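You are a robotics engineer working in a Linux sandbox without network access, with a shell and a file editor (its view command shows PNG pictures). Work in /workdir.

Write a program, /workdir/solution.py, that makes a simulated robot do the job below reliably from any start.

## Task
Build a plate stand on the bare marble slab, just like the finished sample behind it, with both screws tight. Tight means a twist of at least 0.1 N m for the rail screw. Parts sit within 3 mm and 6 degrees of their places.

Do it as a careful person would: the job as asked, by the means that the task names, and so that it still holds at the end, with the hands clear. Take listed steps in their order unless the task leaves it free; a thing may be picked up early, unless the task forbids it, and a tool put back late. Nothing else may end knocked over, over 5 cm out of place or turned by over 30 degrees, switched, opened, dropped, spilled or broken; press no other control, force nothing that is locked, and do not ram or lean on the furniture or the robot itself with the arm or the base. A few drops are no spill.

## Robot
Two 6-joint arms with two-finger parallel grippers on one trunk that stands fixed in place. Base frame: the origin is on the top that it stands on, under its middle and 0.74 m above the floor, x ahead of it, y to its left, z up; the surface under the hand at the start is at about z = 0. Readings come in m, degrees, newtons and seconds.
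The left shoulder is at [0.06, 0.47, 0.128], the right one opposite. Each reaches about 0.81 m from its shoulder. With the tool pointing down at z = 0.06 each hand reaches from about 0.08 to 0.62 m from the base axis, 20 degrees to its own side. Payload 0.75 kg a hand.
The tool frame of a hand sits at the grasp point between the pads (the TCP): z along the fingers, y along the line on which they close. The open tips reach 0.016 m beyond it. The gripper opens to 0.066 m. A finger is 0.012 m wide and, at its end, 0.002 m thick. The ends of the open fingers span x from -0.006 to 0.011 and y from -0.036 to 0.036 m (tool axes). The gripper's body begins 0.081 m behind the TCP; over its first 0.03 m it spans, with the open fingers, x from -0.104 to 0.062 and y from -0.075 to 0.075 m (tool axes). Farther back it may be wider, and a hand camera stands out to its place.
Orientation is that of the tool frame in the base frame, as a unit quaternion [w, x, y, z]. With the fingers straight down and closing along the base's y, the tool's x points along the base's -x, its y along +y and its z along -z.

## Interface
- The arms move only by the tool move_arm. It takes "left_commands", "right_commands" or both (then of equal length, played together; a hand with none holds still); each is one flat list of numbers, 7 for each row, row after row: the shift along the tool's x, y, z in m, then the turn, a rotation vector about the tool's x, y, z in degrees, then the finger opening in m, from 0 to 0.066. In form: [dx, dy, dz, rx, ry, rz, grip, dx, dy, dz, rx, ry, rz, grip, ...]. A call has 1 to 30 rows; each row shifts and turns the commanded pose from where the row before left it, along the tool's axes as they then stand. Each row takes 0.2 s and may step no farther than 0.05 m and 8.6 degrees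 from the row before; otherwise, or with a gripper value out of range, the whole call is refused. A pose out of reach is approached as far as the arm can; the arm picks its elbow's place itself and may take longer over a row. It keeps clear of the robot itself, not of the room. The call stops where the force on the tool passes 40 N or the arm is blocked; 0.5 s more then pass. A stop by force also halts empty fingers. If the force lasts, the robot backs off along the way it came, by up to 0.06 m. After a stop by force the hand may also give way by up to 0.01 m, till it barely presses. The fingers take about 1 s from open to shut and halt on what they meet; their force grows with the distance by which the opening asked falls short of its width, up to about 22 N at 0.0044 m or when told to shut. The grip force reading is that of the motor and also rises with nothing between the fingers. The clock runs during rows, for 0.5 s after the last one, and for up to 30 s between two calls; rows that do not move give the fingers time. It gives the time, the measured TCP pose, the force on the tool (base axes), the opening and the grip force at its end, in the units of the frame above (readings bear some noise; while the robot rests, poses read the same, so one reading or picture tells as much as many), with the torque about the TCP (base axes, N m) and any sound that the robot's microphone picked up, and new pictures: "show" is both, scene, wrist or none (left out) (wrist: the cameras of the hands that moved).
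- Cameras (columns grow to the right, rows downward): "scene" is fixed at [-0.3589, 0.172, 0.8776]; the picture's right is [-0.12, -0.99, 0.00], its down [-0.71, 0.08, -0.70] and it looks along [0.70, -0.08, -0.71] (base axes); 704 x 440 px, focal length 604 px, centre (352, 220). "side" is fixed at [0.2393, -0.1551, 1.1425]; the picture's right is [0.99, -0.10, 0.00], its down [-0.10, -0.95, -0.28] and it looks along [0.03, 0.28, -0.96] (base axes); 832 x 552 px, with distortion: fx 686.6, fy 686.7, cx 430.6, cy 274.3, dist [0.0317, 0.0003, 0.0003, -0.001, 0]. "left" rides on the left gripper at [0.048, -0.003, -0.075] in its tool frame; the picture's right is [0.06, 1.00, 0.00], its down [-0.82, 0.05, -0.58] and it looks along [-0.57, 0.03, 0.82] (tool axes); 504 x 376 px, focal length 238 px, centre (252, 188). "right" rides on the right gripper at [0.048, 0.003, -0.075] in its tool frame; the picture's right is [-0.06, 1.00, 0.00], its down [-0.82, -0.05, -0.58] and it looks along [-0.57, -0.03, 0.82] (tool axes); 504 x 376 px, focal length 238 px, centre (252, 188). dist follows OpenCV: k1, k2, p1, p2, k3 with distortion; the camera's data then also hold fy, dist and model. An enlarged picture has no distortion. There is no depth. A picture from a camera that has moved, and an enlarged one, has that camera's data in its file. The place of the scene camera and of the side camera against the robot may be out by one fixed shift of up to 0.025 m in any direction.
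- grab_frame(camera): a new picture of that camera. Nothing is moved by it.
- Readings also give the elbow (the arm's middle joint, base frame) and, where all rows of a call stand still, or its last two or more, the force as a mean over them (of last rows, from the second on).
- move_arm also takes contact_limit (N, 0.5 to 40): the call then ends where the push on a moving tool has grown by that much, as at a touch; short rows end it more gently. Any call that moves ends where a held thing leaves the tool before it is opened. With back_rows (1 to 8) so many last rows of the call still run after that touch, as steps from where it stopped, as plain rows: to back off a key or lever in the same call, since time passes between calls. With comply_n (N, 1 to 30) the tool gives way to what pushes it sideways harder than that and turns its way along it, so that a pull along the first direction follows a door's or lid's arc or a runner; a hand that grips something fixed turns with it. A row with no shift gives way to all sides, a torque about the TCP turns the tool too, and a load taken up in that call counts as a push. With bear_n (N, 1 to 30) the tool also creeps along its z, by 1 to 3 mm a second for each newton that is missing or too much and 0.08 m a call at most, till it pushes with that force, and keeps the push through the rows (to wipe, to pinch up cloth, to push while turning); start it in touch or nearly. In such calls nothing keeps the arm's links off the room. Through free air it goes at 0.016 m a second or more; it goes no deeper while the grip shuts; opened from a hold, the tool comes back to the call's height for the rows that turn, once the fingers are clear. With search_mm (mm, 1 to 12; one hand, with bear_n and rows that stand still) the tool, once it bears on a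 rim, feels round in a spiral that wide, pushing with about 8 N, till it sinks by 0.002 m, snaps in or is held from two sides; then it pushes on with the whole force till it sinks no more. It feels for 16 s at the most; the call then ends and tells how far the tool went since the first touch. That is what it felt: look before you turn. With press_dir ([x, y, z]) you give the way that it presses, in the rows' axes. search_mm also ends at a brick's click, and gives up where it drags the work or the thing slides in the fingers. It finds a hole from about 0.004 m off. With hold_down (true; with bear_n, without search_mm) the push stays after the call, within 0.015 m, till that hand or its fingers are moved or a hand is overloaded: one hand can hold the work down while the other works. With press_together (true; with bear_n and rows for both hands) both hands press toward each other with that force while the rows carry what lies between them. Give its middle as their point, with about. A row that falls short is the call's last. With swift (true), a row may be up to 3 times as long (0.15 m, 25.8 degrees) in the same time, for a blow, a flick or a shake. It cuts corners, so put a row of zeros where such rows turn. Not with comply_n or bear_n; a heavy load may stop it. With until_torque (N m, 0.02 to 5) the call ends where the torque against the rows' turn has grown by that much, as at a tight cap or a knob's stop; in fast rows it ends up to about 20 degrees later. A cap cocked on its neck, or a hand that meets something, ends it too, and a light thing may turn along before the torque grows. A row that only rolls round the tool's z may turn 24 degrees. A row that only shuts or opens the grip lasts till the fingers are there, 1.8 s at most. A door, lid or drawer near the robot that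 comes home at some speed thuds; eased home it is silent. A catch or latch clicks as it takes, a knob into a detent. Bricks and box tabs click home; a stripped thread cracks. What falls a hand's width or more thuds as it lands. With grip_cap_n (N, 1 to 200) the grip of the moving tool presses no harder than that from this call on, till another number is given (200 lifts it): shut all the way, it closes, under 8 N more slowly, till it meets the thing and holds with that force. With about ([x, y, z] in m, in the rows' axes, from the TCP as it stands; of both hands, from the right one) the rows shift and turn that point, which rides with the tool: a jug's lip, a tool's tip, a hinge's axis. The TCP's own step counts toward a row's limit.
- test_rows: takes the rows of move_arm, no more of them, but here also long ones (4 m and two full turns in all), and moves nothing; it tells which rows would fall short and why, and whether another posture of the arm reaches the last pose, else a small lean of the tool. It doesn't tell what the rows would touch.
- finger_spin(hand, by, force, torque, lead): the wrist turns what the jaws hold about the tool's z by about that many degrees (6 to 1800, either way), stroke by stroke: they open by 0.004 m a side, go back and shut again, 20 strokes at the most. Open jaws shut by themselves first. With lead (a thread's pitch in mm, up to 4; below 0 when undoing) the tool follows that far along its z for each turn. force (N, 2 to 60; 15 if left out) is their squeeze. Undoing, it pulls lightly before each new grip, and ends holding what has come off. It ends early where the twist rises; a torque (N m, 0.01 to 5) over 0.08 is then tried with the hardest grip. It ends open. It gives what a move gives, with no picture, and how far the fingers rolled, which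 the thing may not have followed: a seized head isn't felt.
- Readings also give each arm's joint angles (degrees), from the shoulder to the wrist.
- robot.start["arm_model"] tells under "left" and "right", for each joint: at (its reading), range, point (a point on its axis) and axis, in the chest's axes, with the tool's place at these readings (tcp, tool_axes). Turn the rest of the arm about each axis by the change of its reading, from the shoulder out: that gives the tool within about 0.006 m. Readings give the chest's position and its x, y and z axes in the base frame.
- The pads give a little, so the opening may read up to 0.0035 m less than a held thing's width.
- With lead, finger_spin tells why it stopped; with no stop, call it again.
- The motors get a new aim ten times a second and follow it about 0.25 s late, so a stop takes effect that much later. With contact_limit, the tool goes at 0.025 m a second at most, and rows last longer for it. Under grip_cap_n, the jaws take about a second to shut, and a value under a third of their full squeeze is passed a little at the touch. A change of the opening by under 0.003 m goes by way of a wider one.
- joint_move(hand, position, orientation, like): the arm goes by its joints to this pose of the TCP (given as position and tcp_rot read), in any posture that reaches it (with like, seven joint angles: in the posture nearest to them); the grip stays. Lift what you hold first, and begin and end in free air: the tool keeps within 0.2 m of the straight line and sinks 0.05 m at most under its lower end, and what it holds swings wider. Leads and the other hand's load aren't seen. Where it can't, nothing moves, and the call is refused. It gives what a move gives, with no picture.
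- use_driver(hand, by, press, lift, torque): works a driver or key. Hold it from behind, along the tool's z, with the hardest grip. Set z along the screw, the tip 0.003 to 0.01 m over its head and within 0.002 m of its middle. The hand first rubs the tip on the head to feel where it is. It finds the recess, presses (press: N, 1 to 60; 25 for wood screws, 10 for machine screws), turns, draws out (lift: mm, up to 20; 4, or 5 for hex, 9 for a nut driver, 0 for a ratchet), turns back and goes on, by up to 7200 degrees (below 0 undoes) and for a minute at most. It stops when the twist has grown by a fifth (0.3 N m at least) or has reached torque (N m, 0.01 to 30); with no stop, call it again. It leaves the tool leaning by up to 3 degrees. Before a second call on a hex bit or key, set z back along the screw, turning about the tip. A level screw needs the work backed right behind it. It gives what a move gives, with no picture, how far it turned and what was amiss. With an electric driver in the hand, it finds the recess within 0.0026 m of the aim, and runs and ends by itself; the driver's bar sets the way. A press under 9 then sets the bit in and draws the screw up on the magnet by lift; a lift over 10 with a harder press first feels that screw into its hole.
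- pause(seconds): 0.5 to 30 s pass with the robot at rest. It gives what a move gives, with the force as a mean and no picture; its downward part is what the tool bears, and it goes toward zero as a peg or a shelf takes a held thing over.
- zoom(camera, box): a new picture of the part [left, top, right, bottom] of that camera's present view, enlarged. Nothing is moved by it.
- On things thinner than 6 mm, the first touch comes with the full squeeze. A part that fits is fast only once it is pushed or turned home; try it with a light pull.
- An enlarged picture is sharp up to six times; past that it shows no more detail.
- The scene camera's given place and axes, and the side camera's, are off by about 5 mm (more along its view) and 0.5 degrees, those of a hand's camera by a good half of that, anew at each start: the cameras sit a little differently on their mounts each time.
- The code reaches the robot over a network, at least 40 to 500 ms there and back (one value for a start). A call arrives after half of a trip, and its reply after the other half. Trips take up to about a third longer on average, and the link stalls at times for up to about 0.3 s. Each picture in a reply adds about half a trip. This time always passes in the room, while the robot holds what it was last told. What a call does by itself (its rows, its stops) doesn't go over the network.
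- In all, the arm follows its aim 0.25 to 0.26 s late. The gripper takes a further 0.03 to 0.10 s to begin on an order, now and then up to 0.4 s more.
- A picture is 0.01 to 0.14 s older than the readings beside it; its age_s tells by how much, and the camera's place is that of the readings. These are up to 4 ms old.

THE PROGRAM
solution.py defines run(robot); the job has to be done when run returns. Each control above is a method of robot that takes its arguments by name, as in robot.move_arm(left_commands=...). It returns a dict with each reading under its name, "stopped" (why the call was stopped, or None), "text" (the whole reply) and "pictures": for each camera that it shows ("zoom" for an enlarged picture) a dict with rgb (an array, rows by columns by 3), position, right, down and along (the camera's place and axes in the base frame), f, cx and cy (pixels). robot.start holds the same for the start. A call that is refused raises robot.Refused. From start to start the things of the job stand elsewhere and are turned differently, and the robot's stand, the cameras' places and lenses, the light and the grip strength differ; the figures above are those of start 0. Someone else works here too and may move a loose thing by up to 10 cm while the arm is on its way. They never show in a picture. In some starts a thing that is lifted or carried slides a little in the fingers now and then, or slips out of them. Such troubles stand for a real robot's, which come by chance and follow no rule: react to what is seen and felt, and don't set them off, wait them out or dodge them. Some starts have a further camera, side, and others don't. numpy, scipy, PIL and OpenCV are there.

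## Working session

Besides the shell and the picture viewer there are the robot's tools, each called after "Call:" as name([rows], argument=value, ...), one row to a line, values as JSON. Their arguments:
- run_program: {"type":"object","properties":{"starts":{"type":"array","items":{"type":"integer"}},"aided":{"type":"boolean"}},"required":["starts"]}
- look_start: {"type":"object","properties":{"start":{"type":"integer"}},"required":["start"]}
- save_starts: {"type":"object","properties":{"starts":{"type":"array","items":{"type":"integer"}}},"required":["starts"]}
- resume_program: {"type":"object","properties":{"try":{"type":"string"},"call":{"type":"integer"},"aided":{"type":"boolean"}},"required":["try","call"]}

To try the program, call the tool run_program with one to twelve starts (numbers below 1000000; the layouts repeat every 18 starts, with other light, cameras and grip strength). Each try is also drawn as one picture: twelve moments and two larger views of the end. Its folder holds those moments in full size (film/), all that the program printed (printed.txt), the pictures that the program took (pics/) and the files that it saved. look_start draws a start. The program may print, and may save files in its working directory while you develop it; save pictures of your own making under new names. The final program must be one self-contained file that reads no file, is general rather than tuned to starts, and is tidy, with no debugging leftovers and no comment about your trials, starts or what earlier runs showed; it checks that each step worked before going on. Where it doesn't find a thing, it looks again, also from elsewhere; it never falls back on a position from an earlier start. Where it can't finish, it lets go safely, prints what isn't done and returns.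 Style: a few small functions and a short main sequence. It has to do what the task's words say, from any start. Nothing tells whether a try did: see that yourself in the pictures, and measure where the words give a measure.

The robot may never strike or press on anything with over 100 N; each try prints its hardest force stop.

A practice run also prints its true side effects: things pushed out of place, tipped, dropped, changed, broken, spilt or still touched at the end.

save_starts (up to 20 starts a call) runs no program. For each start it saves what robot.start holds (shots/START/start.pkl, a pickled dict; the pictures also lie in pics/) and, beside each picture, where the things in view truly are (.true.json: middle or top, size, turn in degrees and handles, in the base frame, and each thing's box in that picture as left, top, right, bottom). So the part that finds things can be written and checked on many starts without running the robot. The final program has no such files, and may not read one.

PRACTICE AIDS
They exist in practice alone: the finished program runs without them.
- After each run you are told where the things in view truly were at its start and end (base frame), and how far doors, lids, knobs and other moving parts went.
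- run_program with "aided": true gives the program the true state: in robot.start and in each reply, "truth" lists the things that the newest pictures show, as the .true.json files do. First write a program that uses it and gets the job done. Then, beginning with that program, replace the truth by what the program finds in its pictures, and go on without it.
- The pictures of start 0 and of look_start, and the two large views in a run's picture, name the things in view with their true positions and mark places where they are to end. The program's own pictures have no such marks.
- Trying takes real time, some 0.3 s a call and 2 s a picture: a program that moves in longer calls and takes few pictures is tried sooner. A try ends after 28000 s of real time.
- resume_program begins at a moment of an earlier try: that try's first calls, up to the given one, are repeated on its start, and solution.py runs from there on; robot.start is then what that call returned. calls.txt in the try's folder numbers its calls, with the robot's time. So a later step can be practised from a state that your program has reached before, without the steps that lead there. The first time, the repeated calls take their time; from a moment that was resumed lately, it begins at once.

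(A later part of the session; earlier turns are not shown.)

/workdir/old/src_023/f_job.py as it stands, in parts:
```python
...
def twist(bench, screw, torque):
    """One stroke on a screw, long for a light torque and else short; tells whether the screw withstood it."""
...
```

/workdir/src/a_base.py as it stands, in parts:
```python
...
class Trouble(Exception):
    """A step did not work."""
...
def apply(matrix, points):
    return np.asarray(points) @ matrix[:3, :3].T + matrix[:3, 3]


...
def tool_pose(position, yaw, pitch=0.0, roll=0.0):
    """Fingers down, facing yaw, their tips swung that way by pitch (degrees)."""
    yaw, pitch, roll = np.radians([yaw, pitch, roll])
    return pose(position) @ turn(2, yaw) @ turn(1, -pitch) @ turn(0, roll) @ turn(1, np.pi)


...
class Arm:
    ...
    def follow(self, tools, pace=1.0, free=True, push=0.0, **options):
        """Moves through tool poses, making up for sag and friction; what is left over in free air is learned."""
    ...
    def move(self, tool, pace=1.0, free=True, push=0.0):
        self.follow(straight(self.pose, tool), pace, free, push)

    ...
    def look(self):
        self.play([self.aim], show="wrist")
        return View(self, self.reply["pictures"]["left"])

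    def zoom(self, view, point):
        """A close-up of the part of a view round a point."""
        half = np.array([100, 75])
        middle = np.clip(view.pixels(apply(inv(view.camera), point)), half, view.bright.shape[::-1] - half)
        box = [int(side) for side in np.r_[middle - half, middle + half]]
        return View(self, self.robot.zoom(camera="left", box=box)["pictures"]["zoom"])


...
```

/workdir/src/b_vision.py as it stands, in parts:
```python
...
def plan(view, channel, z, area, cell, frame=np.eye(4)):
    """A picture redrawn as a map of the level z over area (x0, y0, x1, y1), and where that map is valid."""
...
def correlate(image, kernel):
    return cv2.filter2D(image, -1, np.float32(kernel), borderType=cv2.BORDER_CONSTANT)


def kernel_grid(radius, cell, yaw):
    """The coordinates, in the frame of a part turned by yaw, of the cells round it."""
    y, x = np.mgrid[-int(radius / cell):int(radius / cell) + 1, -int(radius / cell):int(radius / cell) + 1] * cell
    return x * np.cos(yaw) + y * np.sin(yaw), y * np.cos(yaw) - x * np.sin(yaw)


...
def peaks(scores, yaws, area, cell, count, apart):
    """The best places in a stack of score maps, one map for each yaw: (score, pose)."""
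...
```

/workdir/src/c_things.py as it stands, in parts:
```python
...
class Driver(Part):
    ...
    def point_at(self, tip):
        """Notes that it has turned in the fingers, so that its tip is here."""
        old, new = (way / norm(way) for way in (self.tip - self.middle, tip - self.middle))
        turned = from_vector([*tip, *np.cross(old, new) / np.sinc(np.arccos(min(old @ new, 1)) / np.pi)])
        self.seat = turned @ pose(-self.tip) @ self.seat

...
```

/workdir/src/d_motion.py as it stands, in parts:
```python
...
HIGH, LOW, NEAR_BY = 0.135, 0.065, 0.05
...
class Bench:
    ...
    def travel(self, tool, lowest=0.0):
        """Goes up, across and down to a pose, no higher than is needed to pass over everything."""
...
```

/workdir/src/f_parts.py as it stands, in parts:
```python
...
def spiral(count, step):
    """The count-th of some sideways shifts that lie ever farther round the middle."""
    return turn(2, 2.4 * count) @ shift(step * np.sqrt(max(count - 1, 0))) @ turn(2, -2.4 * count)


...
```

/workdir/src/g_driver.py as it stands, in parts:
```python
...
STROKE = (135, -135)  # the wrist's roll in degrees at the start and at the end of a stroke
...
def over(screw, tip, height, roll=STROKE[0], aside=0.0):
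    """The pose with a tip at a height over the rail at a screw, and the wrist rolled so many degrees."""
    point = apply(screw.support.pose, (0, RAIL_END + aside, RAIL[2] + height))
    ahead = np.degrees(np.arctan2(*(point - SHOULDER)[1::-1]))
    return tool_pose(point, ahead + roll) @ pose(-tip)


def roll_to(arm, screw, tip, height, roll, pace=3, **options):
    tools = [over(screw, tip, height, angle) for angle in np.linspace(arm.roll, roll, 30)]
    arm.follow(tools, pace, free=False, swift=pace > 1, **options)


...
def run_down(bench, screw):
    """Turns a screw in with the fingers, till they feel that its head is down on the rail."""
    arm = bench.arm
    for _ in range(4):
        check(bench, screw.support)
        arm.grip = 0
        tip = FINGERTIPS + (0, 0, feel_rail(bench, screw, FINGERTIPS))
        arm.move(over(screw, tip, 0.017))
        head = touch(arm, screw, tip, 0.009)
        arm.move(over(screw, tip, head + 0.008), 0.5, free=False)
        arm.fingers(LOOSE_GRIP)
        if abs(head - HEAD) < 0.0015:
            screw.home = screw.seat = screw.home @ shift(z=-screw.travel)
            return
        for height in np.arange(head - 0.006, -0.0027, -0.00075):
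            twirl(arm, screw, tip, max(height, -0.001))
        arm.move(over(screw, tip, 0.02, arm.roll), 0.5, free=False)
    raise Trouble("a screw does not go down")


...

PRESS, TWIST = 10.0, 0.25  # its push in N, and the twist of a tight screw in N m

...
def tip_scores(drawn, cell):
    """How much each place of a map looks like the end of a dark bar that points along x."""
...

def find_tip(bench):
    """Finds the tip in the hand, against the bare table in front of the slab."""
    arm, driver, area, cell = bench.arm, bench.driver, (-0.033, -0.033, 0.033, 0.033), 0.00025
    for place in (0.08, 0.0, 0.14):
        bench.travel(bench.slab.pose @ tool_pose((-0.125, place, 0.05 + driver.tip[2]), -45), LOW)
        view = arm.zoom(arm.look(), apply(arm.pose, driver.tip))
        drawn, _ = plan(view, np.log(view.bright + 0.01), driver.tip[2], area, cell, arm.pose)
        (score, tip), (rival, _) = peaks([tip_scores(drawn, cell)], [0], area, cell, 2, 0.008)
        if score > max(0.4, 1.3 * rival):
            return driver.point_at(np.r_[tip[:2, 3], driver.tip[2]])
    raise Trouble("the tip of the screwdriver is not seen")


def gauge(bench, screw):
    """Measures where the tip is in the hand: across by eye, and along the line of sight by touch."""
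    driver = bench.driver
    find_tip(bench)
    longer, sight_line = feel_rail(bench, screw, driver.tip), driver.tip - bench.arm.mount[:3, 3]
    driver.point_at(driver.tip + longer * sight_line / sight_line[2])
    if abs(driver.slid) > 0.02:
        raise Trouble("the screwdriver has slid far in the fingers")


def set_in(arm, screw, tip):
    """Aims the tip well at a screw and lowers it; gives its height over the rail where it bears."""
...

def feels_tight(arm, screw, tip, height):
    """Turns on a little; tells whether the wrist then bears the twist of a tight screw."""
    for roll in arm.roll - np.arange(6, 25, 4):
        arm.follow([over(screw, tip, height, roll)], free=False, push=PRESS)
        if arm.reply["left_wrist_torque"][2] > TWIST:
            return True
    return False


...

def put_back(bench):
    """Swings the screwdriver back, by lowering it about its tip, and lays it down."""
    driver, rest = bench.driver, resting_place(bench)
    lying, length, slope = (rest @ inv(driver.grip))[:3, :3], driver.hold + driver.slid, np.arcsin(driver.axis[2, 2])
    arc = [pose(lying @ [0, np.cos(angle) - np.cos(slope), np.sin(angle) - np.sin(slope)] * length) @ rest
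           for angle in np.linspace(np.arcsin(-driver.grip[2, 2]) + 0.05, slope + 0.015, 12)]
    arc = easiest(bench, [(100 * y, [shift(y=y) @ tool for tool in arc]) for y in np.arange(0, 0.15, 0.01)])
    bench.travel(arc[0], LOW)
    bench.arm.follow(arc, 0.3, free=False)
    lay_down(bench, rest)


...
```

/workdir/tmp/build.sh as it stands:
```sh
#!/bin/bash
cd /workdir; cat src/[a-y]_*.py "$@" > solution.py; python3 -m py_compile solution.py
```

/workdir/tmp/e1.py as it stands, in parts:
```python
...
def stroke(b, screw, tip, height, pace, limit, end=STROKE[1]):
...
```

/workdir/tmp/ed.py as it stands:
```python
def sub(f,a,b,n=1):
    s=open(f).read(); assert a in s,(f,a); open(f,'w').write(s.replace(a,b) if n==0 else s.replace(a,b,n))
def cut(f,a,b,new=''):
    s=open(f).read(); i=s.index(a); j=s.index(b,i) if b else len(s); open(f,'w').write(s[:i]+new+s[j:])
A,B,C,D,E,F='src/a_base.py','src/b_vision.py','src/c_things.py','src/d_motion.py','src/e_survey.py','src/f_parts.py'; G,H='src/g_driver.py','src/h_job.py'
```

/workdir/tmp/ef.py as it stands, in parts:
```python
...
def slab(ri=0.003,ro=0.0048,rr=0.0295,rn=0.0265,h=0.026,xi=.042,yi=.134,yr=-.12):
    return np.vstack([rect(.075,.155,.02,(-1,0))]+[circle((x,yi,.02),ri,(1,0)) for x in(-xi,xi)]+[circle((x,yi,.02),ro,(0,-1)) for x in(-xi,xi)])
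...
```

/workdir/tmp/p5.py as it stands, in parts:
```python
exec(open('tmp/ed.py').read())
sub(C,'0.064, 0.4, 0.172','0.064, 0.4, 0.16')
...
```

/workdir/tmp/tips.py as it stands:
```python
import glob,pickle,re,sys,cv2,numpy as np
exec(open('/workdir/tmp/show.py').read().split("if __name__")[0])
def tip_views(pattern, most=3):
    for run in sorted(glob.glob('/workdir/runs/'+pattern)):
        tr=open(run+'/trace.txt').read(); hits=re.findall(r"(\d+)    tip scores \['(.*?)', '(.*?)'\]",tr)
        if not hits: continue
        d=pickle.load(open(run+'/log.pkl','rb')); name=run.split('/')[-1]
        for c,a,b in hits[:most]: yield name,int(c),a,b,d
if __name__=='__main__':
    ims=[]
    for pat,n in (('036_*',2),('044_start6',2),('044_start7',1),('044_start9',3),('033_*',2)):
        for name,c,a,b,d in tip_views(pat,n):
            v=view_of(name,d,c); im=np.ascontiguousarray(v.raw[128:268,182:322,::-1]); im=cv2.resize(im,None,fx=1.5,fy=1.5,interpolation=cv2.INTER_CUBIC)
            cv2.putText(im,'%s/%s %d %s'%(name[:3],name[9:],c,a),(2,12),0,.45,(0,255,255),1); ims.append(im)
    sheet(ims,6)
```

View /workdir/tmp/a.png

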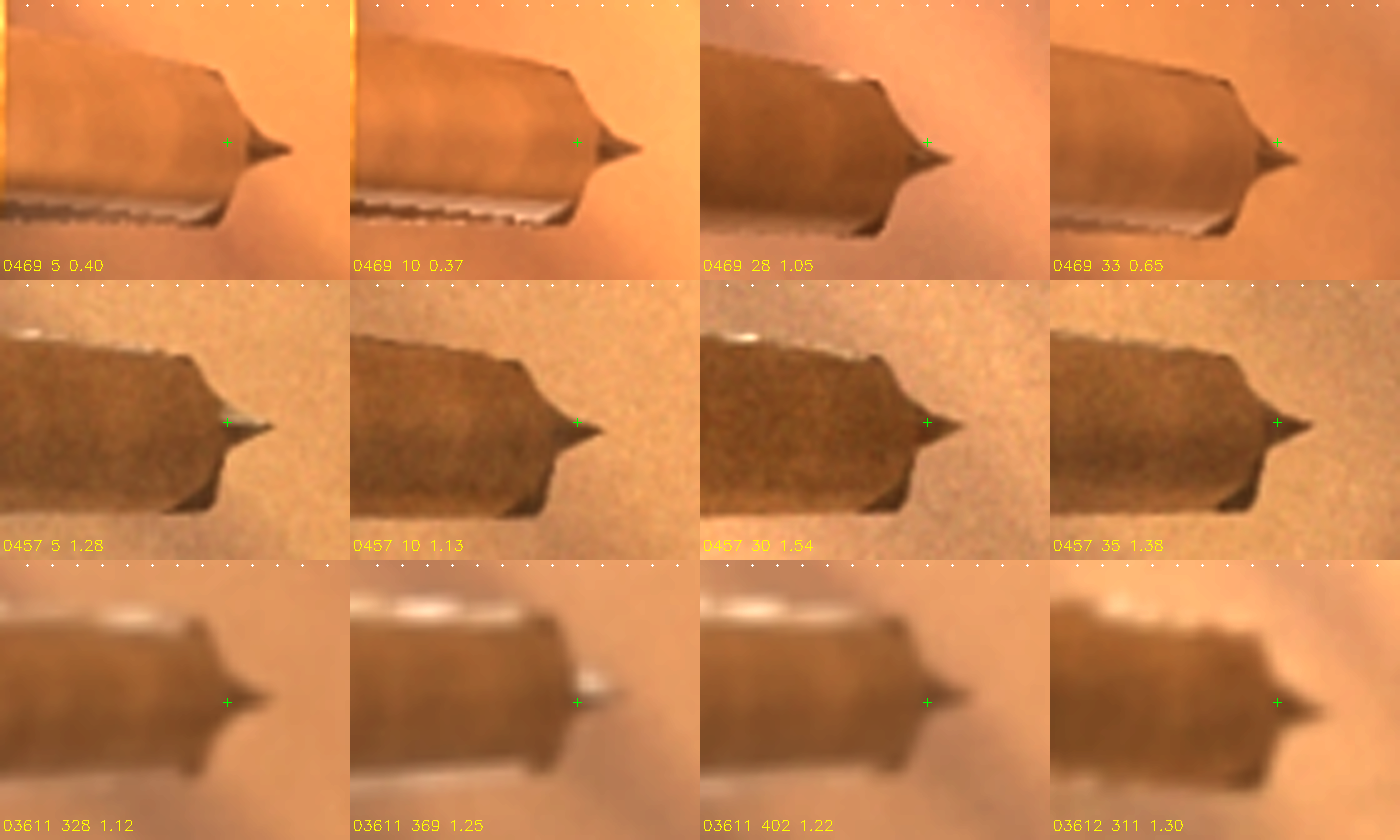

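```bash
cd /workdir; cat > tmp/tip3.py <<'EOF'
exec(open('/workdir/tmp/tip2.py').read().split("if __name__=='__main__':\n    ims=[];")[0])
def ts(drawn,cell,gap=.0004,band=.0015,sat=None,R=.0027):
    x, y = kernel_grid(0.01, cell, 0)
    x += 0.0025
    beyond = np.hypot(np.maximum(x, 0), y) - R
    inside, outside, steps = beyond < -gap, abs(beyond - .0005-band/2) < band/2, []
    for side in ((x < 0) & (y < 0), (x < 0) & (y > 0), x > 0.7 * abs(y)):
        steps.append(correlate(drawn, (outside & side) / (outside & side).sum() - (inside & side) / (inside & side).sum()))
    if sat: steps=np.tanh(np.array(steps)/sat)
    return np.pad((np.min(steps, 0) + np.mean(steps, 0))[50:-50, 50:-50], 50)
for n,c,(L,V,b,g,r) in S:
    out=[]
    for ch,kw in ((L,{}),(L-V,{}),(L-2*V,{}),(-V,{}),(L-V,dict(sat=.4)),(L-2*V,dict(sat=.6))):
        (s,p),(s2,p2)=peaks([ts(np.float32(ch),cell,**kw)],[0],area,cell,2,.008)
        out.append('%.2f/%.2f %5.1f %5.1f'%(s,s2,*p[:2,3]*1000))
    print('%-7s %3d'%(n[:3]+n[9:],c),' | '.join(out))
EOF
python3 tmp/tip3.py
```

```text
0469      5 0.46/0.45 -19.8   9.0 | 0.64/0.21  -0.2   8.0 | 0.95/0.24  -0.6   7.4 | 0.45/0.31 -13.2  19.8 | 1.32/0.40   0.0   8.0 | 1.32/0.38  -0.6   7.4
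0469     10 0.46/0.45 -19.8   9.2 | 0.73/0.24  -0.6   7.0 | 1.16/0.27  -1.0   6.8 | 0.41/0.36 -13.8  19.8 | 1.44/0.57  -0.4   7.0 | 1.49/0.44  -1.0   6.8
0469     28 1.11/0.40  -0.4   7.6 | 1.63/0.19  -1.0   7.4 | 2.19/0.44  -1.2   7.2 | 0.55/0.40  -1.6   7.2 | 1.93/0.38  -0.6   7.2 | 1.90/0.70  -1.0   7.2
0469     33 0.69/0.47  -0.6   7.4 | 0.90/0.20  -0.6   7.2 | 1.15/0.30  -1.2   7.0 | 0.36/0.25 -13.0  19.8 | 1.62/0.45  -0.6   7.2 | 1.49/0.49  -1.2   7.0
0457      5 1.39/0.23  -2.2   7.6 | 2.01/0.41  -2.6   7.6 | 2.61/0.63  -2.6   7.6 | 0.60/0.27  -2.8   7.6 | 1.97/0.92  -2.6   7.6 | 1.95/0.94  -2.6   7.6
0457     10 1.20/0.21  -1.8   7.4 | 1.73/0.25  -2.0   7.4 | 2.26/0.37  -2.2   7.4 | 0.51/0.25  -2.6   7.6 | 1.95/0.59  -1.8   7.4 | 1.91/0.59  -2.0   7.4
0457     30 1.61/0.32  -2.6   7.2 | 2.44/0.51  -2.6   7.4 | 3.19/0.69  -2.8   7.4 | 0.76/0.31  -2.8   7.6 | 1.99/1.10  -2.4   7.4 | 1.98/0.99  -2.8   7.4
0457     35 1.46/0.28  -2.4   7.2 | 1.98/0.43  -2.4   7.2 | 2.50/0.59  -2.4   7.4 | 0.50/0.27  -2.6   7.6 | 1.97/0.93  -2.4   7.2 | 1.94/0.87  -2.4   7.4
03611   328 1.14/0.15  -4.4   5.8 | 1.73/0.14  -4.4   5.6 | 2.32/0.18  -4.6   5.6 | 0.53/0.30  -4.8   5.4 | 1.95/0.36  -4.4   5.6 | 1.92/0.27  -4.6   5.6
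03611   369 1.26/0.35  -3.8   6.0 | 1.94/0.27  -4.0   5.8 | 2.62/0.19  -4.2   5.8 | 0.70/0.40  -4.4   5.8 | 1.97/0.46  -4.0   5.8 | 1.95/0.30  -4.2   5.8
03611   402 1.23/0.38  -2.8   6.2 | 1.83/0.35  -3.0   6.0 | 2.43/0.46  -3.2   6.0 | 0.63/0.34  -3.4   5.8 | 1.96/0.83  -3.0   5.8 | 1.93/0.83  -3.0   5.8
03612   311 1.34/0.41  -4.4  17.8 | 1.98/0.65  -4.4  17.8 | 2.62/0.95  -4.4  17.8 | 0.59/0.23  -4.8  17.4 | 1.97/1.33  -4.4  17.8 | 1.95/1.30  -4.4  17.8
03612   363 1.39/0.38  -4.6  16.6 | 2.02/0.59  -4.4  16.6 | 2.62/0.82  -4.4  16.6 | 0.58/0.21  -5.0  16.4 | 1.97/1.20  -4.4  16.6 | 1.95/1.14  -4.4  16.6
03612   379 1.23/0.25 -10.4  16.0 | 1.90/0.30 -10.6  16.0 | 2.56/0.43 -10.6  16.0 | 0.66/0.12 -10.8  15.8 | 1.96/0.72 -10.6  16.0 | 1.94/0.69 -10.6  16.0
03613   231 0.58/0.52  11.4  -1.0 | 0.92/0.49  -3.6   5.0 | 1.60/0.52  -3.6   5.0 | 0.67/0.28  -3.6   5.2 | 1.61/1.04  -3.6   5.2 | 1.73/0.78  -3.6   5.2
03613   282 0.61/0.57  -1.4  18.2 | 0.72/0.51  -3.6  10.0 | 1.30/0.50  -3.6  10.2 | 0.63/0.33  -3.0  11.0 | 1.38/1.08  -3.6  10.0 | 1.57/0.77  -3.6  10.2
03613   287 1.15/0.22  -3.2  10.4 | 1.61/0.26  -3.2  10.4 | 2.07/0.34  -3.4  10.4 | 0.44/0.30  -3.4  10.6 | 1.93/0.59  -3.2  10.4 | 1.87/0.53  -3.4  10.4
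03614   395 0.82/0.21  -1.6   3.0 | 1.14/0.31  -1.8   3.0 | 1.42/0.66  -2.2   3.0 | 0.38/0.38 -19.0  19.8 | 1.76/0.72  -1.8   3.0 | 1.64/0.94  -2.2   3.0
03614   410 0.50/0.19  -7.8   5.6 | 0.81/0.22  -9.6   5.4 | 1.05/0.26 -10.0   5.4 | 0.27/0.14 -10.6   5.6 | 1.53/0.54  -9.6   5.4 | 1.39/0.42 -10.0   5.4
03614   431 0.72/0.20   0.0   9.2 | 1.07/0.30  -0.2   9.2 | 1.30/0.69   0.0   9.2 | 0.39/0.21 -19.2 -10.2 | 1.74/0.61  -0.2   9.2 | 1.59/0.94   0.0   9.2
0363    228 1.36/0.18  -4.4   6.0 | 1.91/0.19  -4.6   6.0 | 2.45/0.53  -4.6   6.0 | 0.53/0.42  -5.0   6.0 | 1.97/0.46  -4.4   6.0 | 1.93/0.80  -4.6   6.0
0363    260 0.62/0.57  -2.6   0.8 | 0.88/0.28  -2.8   1.0 | 1.15/0.24  -2.8   1.0 | 0.29/0.24 -13.8 -18.6 | 1.60/0.48  -2.8   1.0 | 1.48/0.39  -2.8   1.0
0363    265 0.60/0.58  -2.2   1.0 | 0.85/0.30  -2.4   1.0 | 1.10/0.31  -2.6   1.0 | 0.25/0.21  -2.8   1.0 | 1.57/0.43  -2.4   1.0 | 1.44/0.50  -2.6   1.0
0365    233 1.13/0.41  -3.4   8.2 | 1.47/0.53  -3.8   8.0 | 1.82/0.76  -4.0   8.0 | 0.33/0.25  -4.8   7.8 | 1.90/1.06  -3.8   8.0 | 1.82/0.97  -4.0   8.0
0365    270 1.21/0.64   6.2   0.4 | 1.63/0.72   6.2   0.2 | 2.06/0.91   6.2   0.2 | 0.36/0.24   5.4   0.0 | 1.93/1.29   6.0   0.2 | 1.87/1.06   6.0   0.2
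0365    310 1.07/0.68   5.6  -0.2 | 1.51/0.75   5.4  -0.2 | 1.95/0.85   5.4  -0.2 | 0.39/0.24   4.8  -0.4 | 1.90/1.28   5.4  -0.2 | 1.85/1.04   5.4  -0.2
0368    243 1.19/0.45  -4.0  11.0 | 1.61/0.67  -4.4  10.6 | 2.03/0.95  -4.6  10.4 | 0.43/0.30  -5.2  10.2 | 1.93/1.26  -4.4  10.6 | 1.87/1.24  -4.6  10.4
0368    259 1.26/0.48   0.6   0.6 | 1.66/0.56   0.6   0.6 | 2.07/0.72   0.4   0.4 | 0.42/0.41 -20.0  19.6 | 1.94/1.13   0.6   0.6 | 1.87/0.97   0.4   0.4
0368    282 1.22/0.61  -0.2  -0.4 | 1.61/0.60  -0.4  -0.2 | 1.98/0.70  -0.6  -0.2 | 0.41/0.27  -1.2  -1.2 | 1.93/1.14  -0.4  -0.2 | 1.86/0.90  -0.6  -0.2
0446    409 1.47/0.17  -2.8   7.0 | 2.17/0.21  -3.0   7.0 | 2.85/0.48  -3.2   7.2 | 0.63/0.34  -3.6   7.4 | 1.98/0.50  -3.0   7.0 | 1.97/0.77  -3.2   7.2
0449    462 0.45/0.44 -20.0  10.0 | 0.68/0.21  -0.8   8.0 | 1.04/0.27  -0.8   7.6 | 0.34/0.30 -13.0  19.8 | 1.37/0.45  -0.6   7.8 | 1.40/0.44  -0.8   7.6
0449    467 0.43/0.43 -19.8  -1.8 | 0.69/0.23  -0.6   7.2 | 1.11/0.26  -1.0   6.8 | 0.34/0.31  -1.6   6.8 | 1.38/0.57  -0.6   7.0 | 1.45/0.43  -1.0   6.8
0449    472 3.20/0.51   2.6  -8.8 | 2.37/0.75   2.2  -8.8 | 1.56/1.09   2.0  -8.8 | 0.41/0.31  19.2  16.2 | 1.99/0.90   2.4  -8.8 | 1.72/0.76   2.2  -8.8
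```

```bash
cd /workdir; python3 - <<'EOF'
exec(open('tmp/ed.py').read())
sub(G,"""        for height in np.arange(head - 0.006, -0.0027, -0.00075):
""","""        for height in np.arange(head - 0.006, -0.002, -0.00075)[:8]:
""")
sub(G,"till they feel that its head is down on the rail.","till they feel that its head is nearly down on the rail.")
sub(G,"""def roll_to(arm, screw, tip, height, roll, pace=3, **options):
    tools = [over(screw, tip, height, angle) for angle in np.linspace(arm.roll, roll, 30)]
    arm.follow(tools, pace, free=False, swift=pace > 1, **options)
""","""def roll_to(arm, screw, tip, height, roll, push=0.0):
    tools = [over(screw, tip, height, angle) for angle in np.linspace(arm.roll, roll, 30)]
    arm.follow(tools, 3, free=False, push=push, swift=True)
""")
sub(G,"PRESS, TWIST = 10.0, 0.25  # its push in N, and the twist of a tight screw in N m","PRESS, TWIST = 10.0, 0.3  # its push in N, and the twist in N m that it gives a screw")
cut(G,"def find_tip","def gauge",'''def find_tip(bench):
    """Finds the tip in the hand: it shows at the same place against two stretches of table in front of the slab."""
    arm, driver, area, cell, maps = bench.arm, bench.driver, (-0.033, -0.033, 0.033, 0.033), 0.00025, []
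    for place in (0.0, 0.08, 0.04, -0.02):
        bench.travel(bench.slab.pose @ tool_pose((-0.125, place, 0.05 + driver.tip[2]), -45), LOW)
        view = arm.zoom(arm.look(), apply(arm.pose, driver.tip))
        drawn, _ = plan(view, np.log(view.bright + 0.01) - 2 * view.vivid, driver.tip[2], area, cell, arm.pose)
        maps.append(tip_scores(drawn, cell))
        (score, tip), (rival, _) = peaks([np.min(maps[-2:], 0)], [0], area, cell, 2, 0.008)
        if len(maps) > 1 and score > max(0.6, 1.3 * rival):
            return driver.point_at(np.r_[tip[:2, 3], driver.tip[2]])
    raise Trouble("the tip of the screwdriver is not seen")


''')
cut(G,"def feels_tight","def put_back",'''def turn_home(arm, screw, tip, height):
    """One stroke of the screwdriver, in small steps; tells whether the wrist came to bear the full twist."""
    twists = [0.0]
    for roll in np.arange(*STROKE, -5):
        arm.move(over(screw, tip, height, roll), free=False, push=PRESS)
        twists.append(arm.reply["left_wrist_torque"][2])
        if min(twists[-2:]) > TWIST:
            return True
    return False


def drive(bench, screw):
    """Turns a screw with the screwdriver till it is tight, measuring the tip anew for each stroke."""
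    arm = bench.arm
    for count in range(10):
        gauge(bench, screw)
        tip = apply(spiral(count, 0.0005), bench.driver.tip)
        screw.tight = turn_home(arm, screw, tip, set_in(arm, screw, tip))
        arm.move(over(screw, tip, 0.015, arm.roll), 0.4, free=False)
        if screw.tight:
            return
    raise Trouble("a screw does not come tight")


''')
sub(G,"arm.move(over(screw, tip, height, roll), free=False, push=PRESS)","arm.follow([over(screw, tip, height, roll)], free=False, push=PRESS)")
sub(G,"""        steps.append(correlate(drawn, (outside & side) / (outside & side).sum() - (inside & side) / (inside & side).sum()))
""","""        light, dark = outside & side, inside & side
        steps.append(correlate(drawn, light / light.sum() - dark / dark.sum()))
""")
EOF
tmp/build.sh tmp/dev.py
```

```text
(no output)
```

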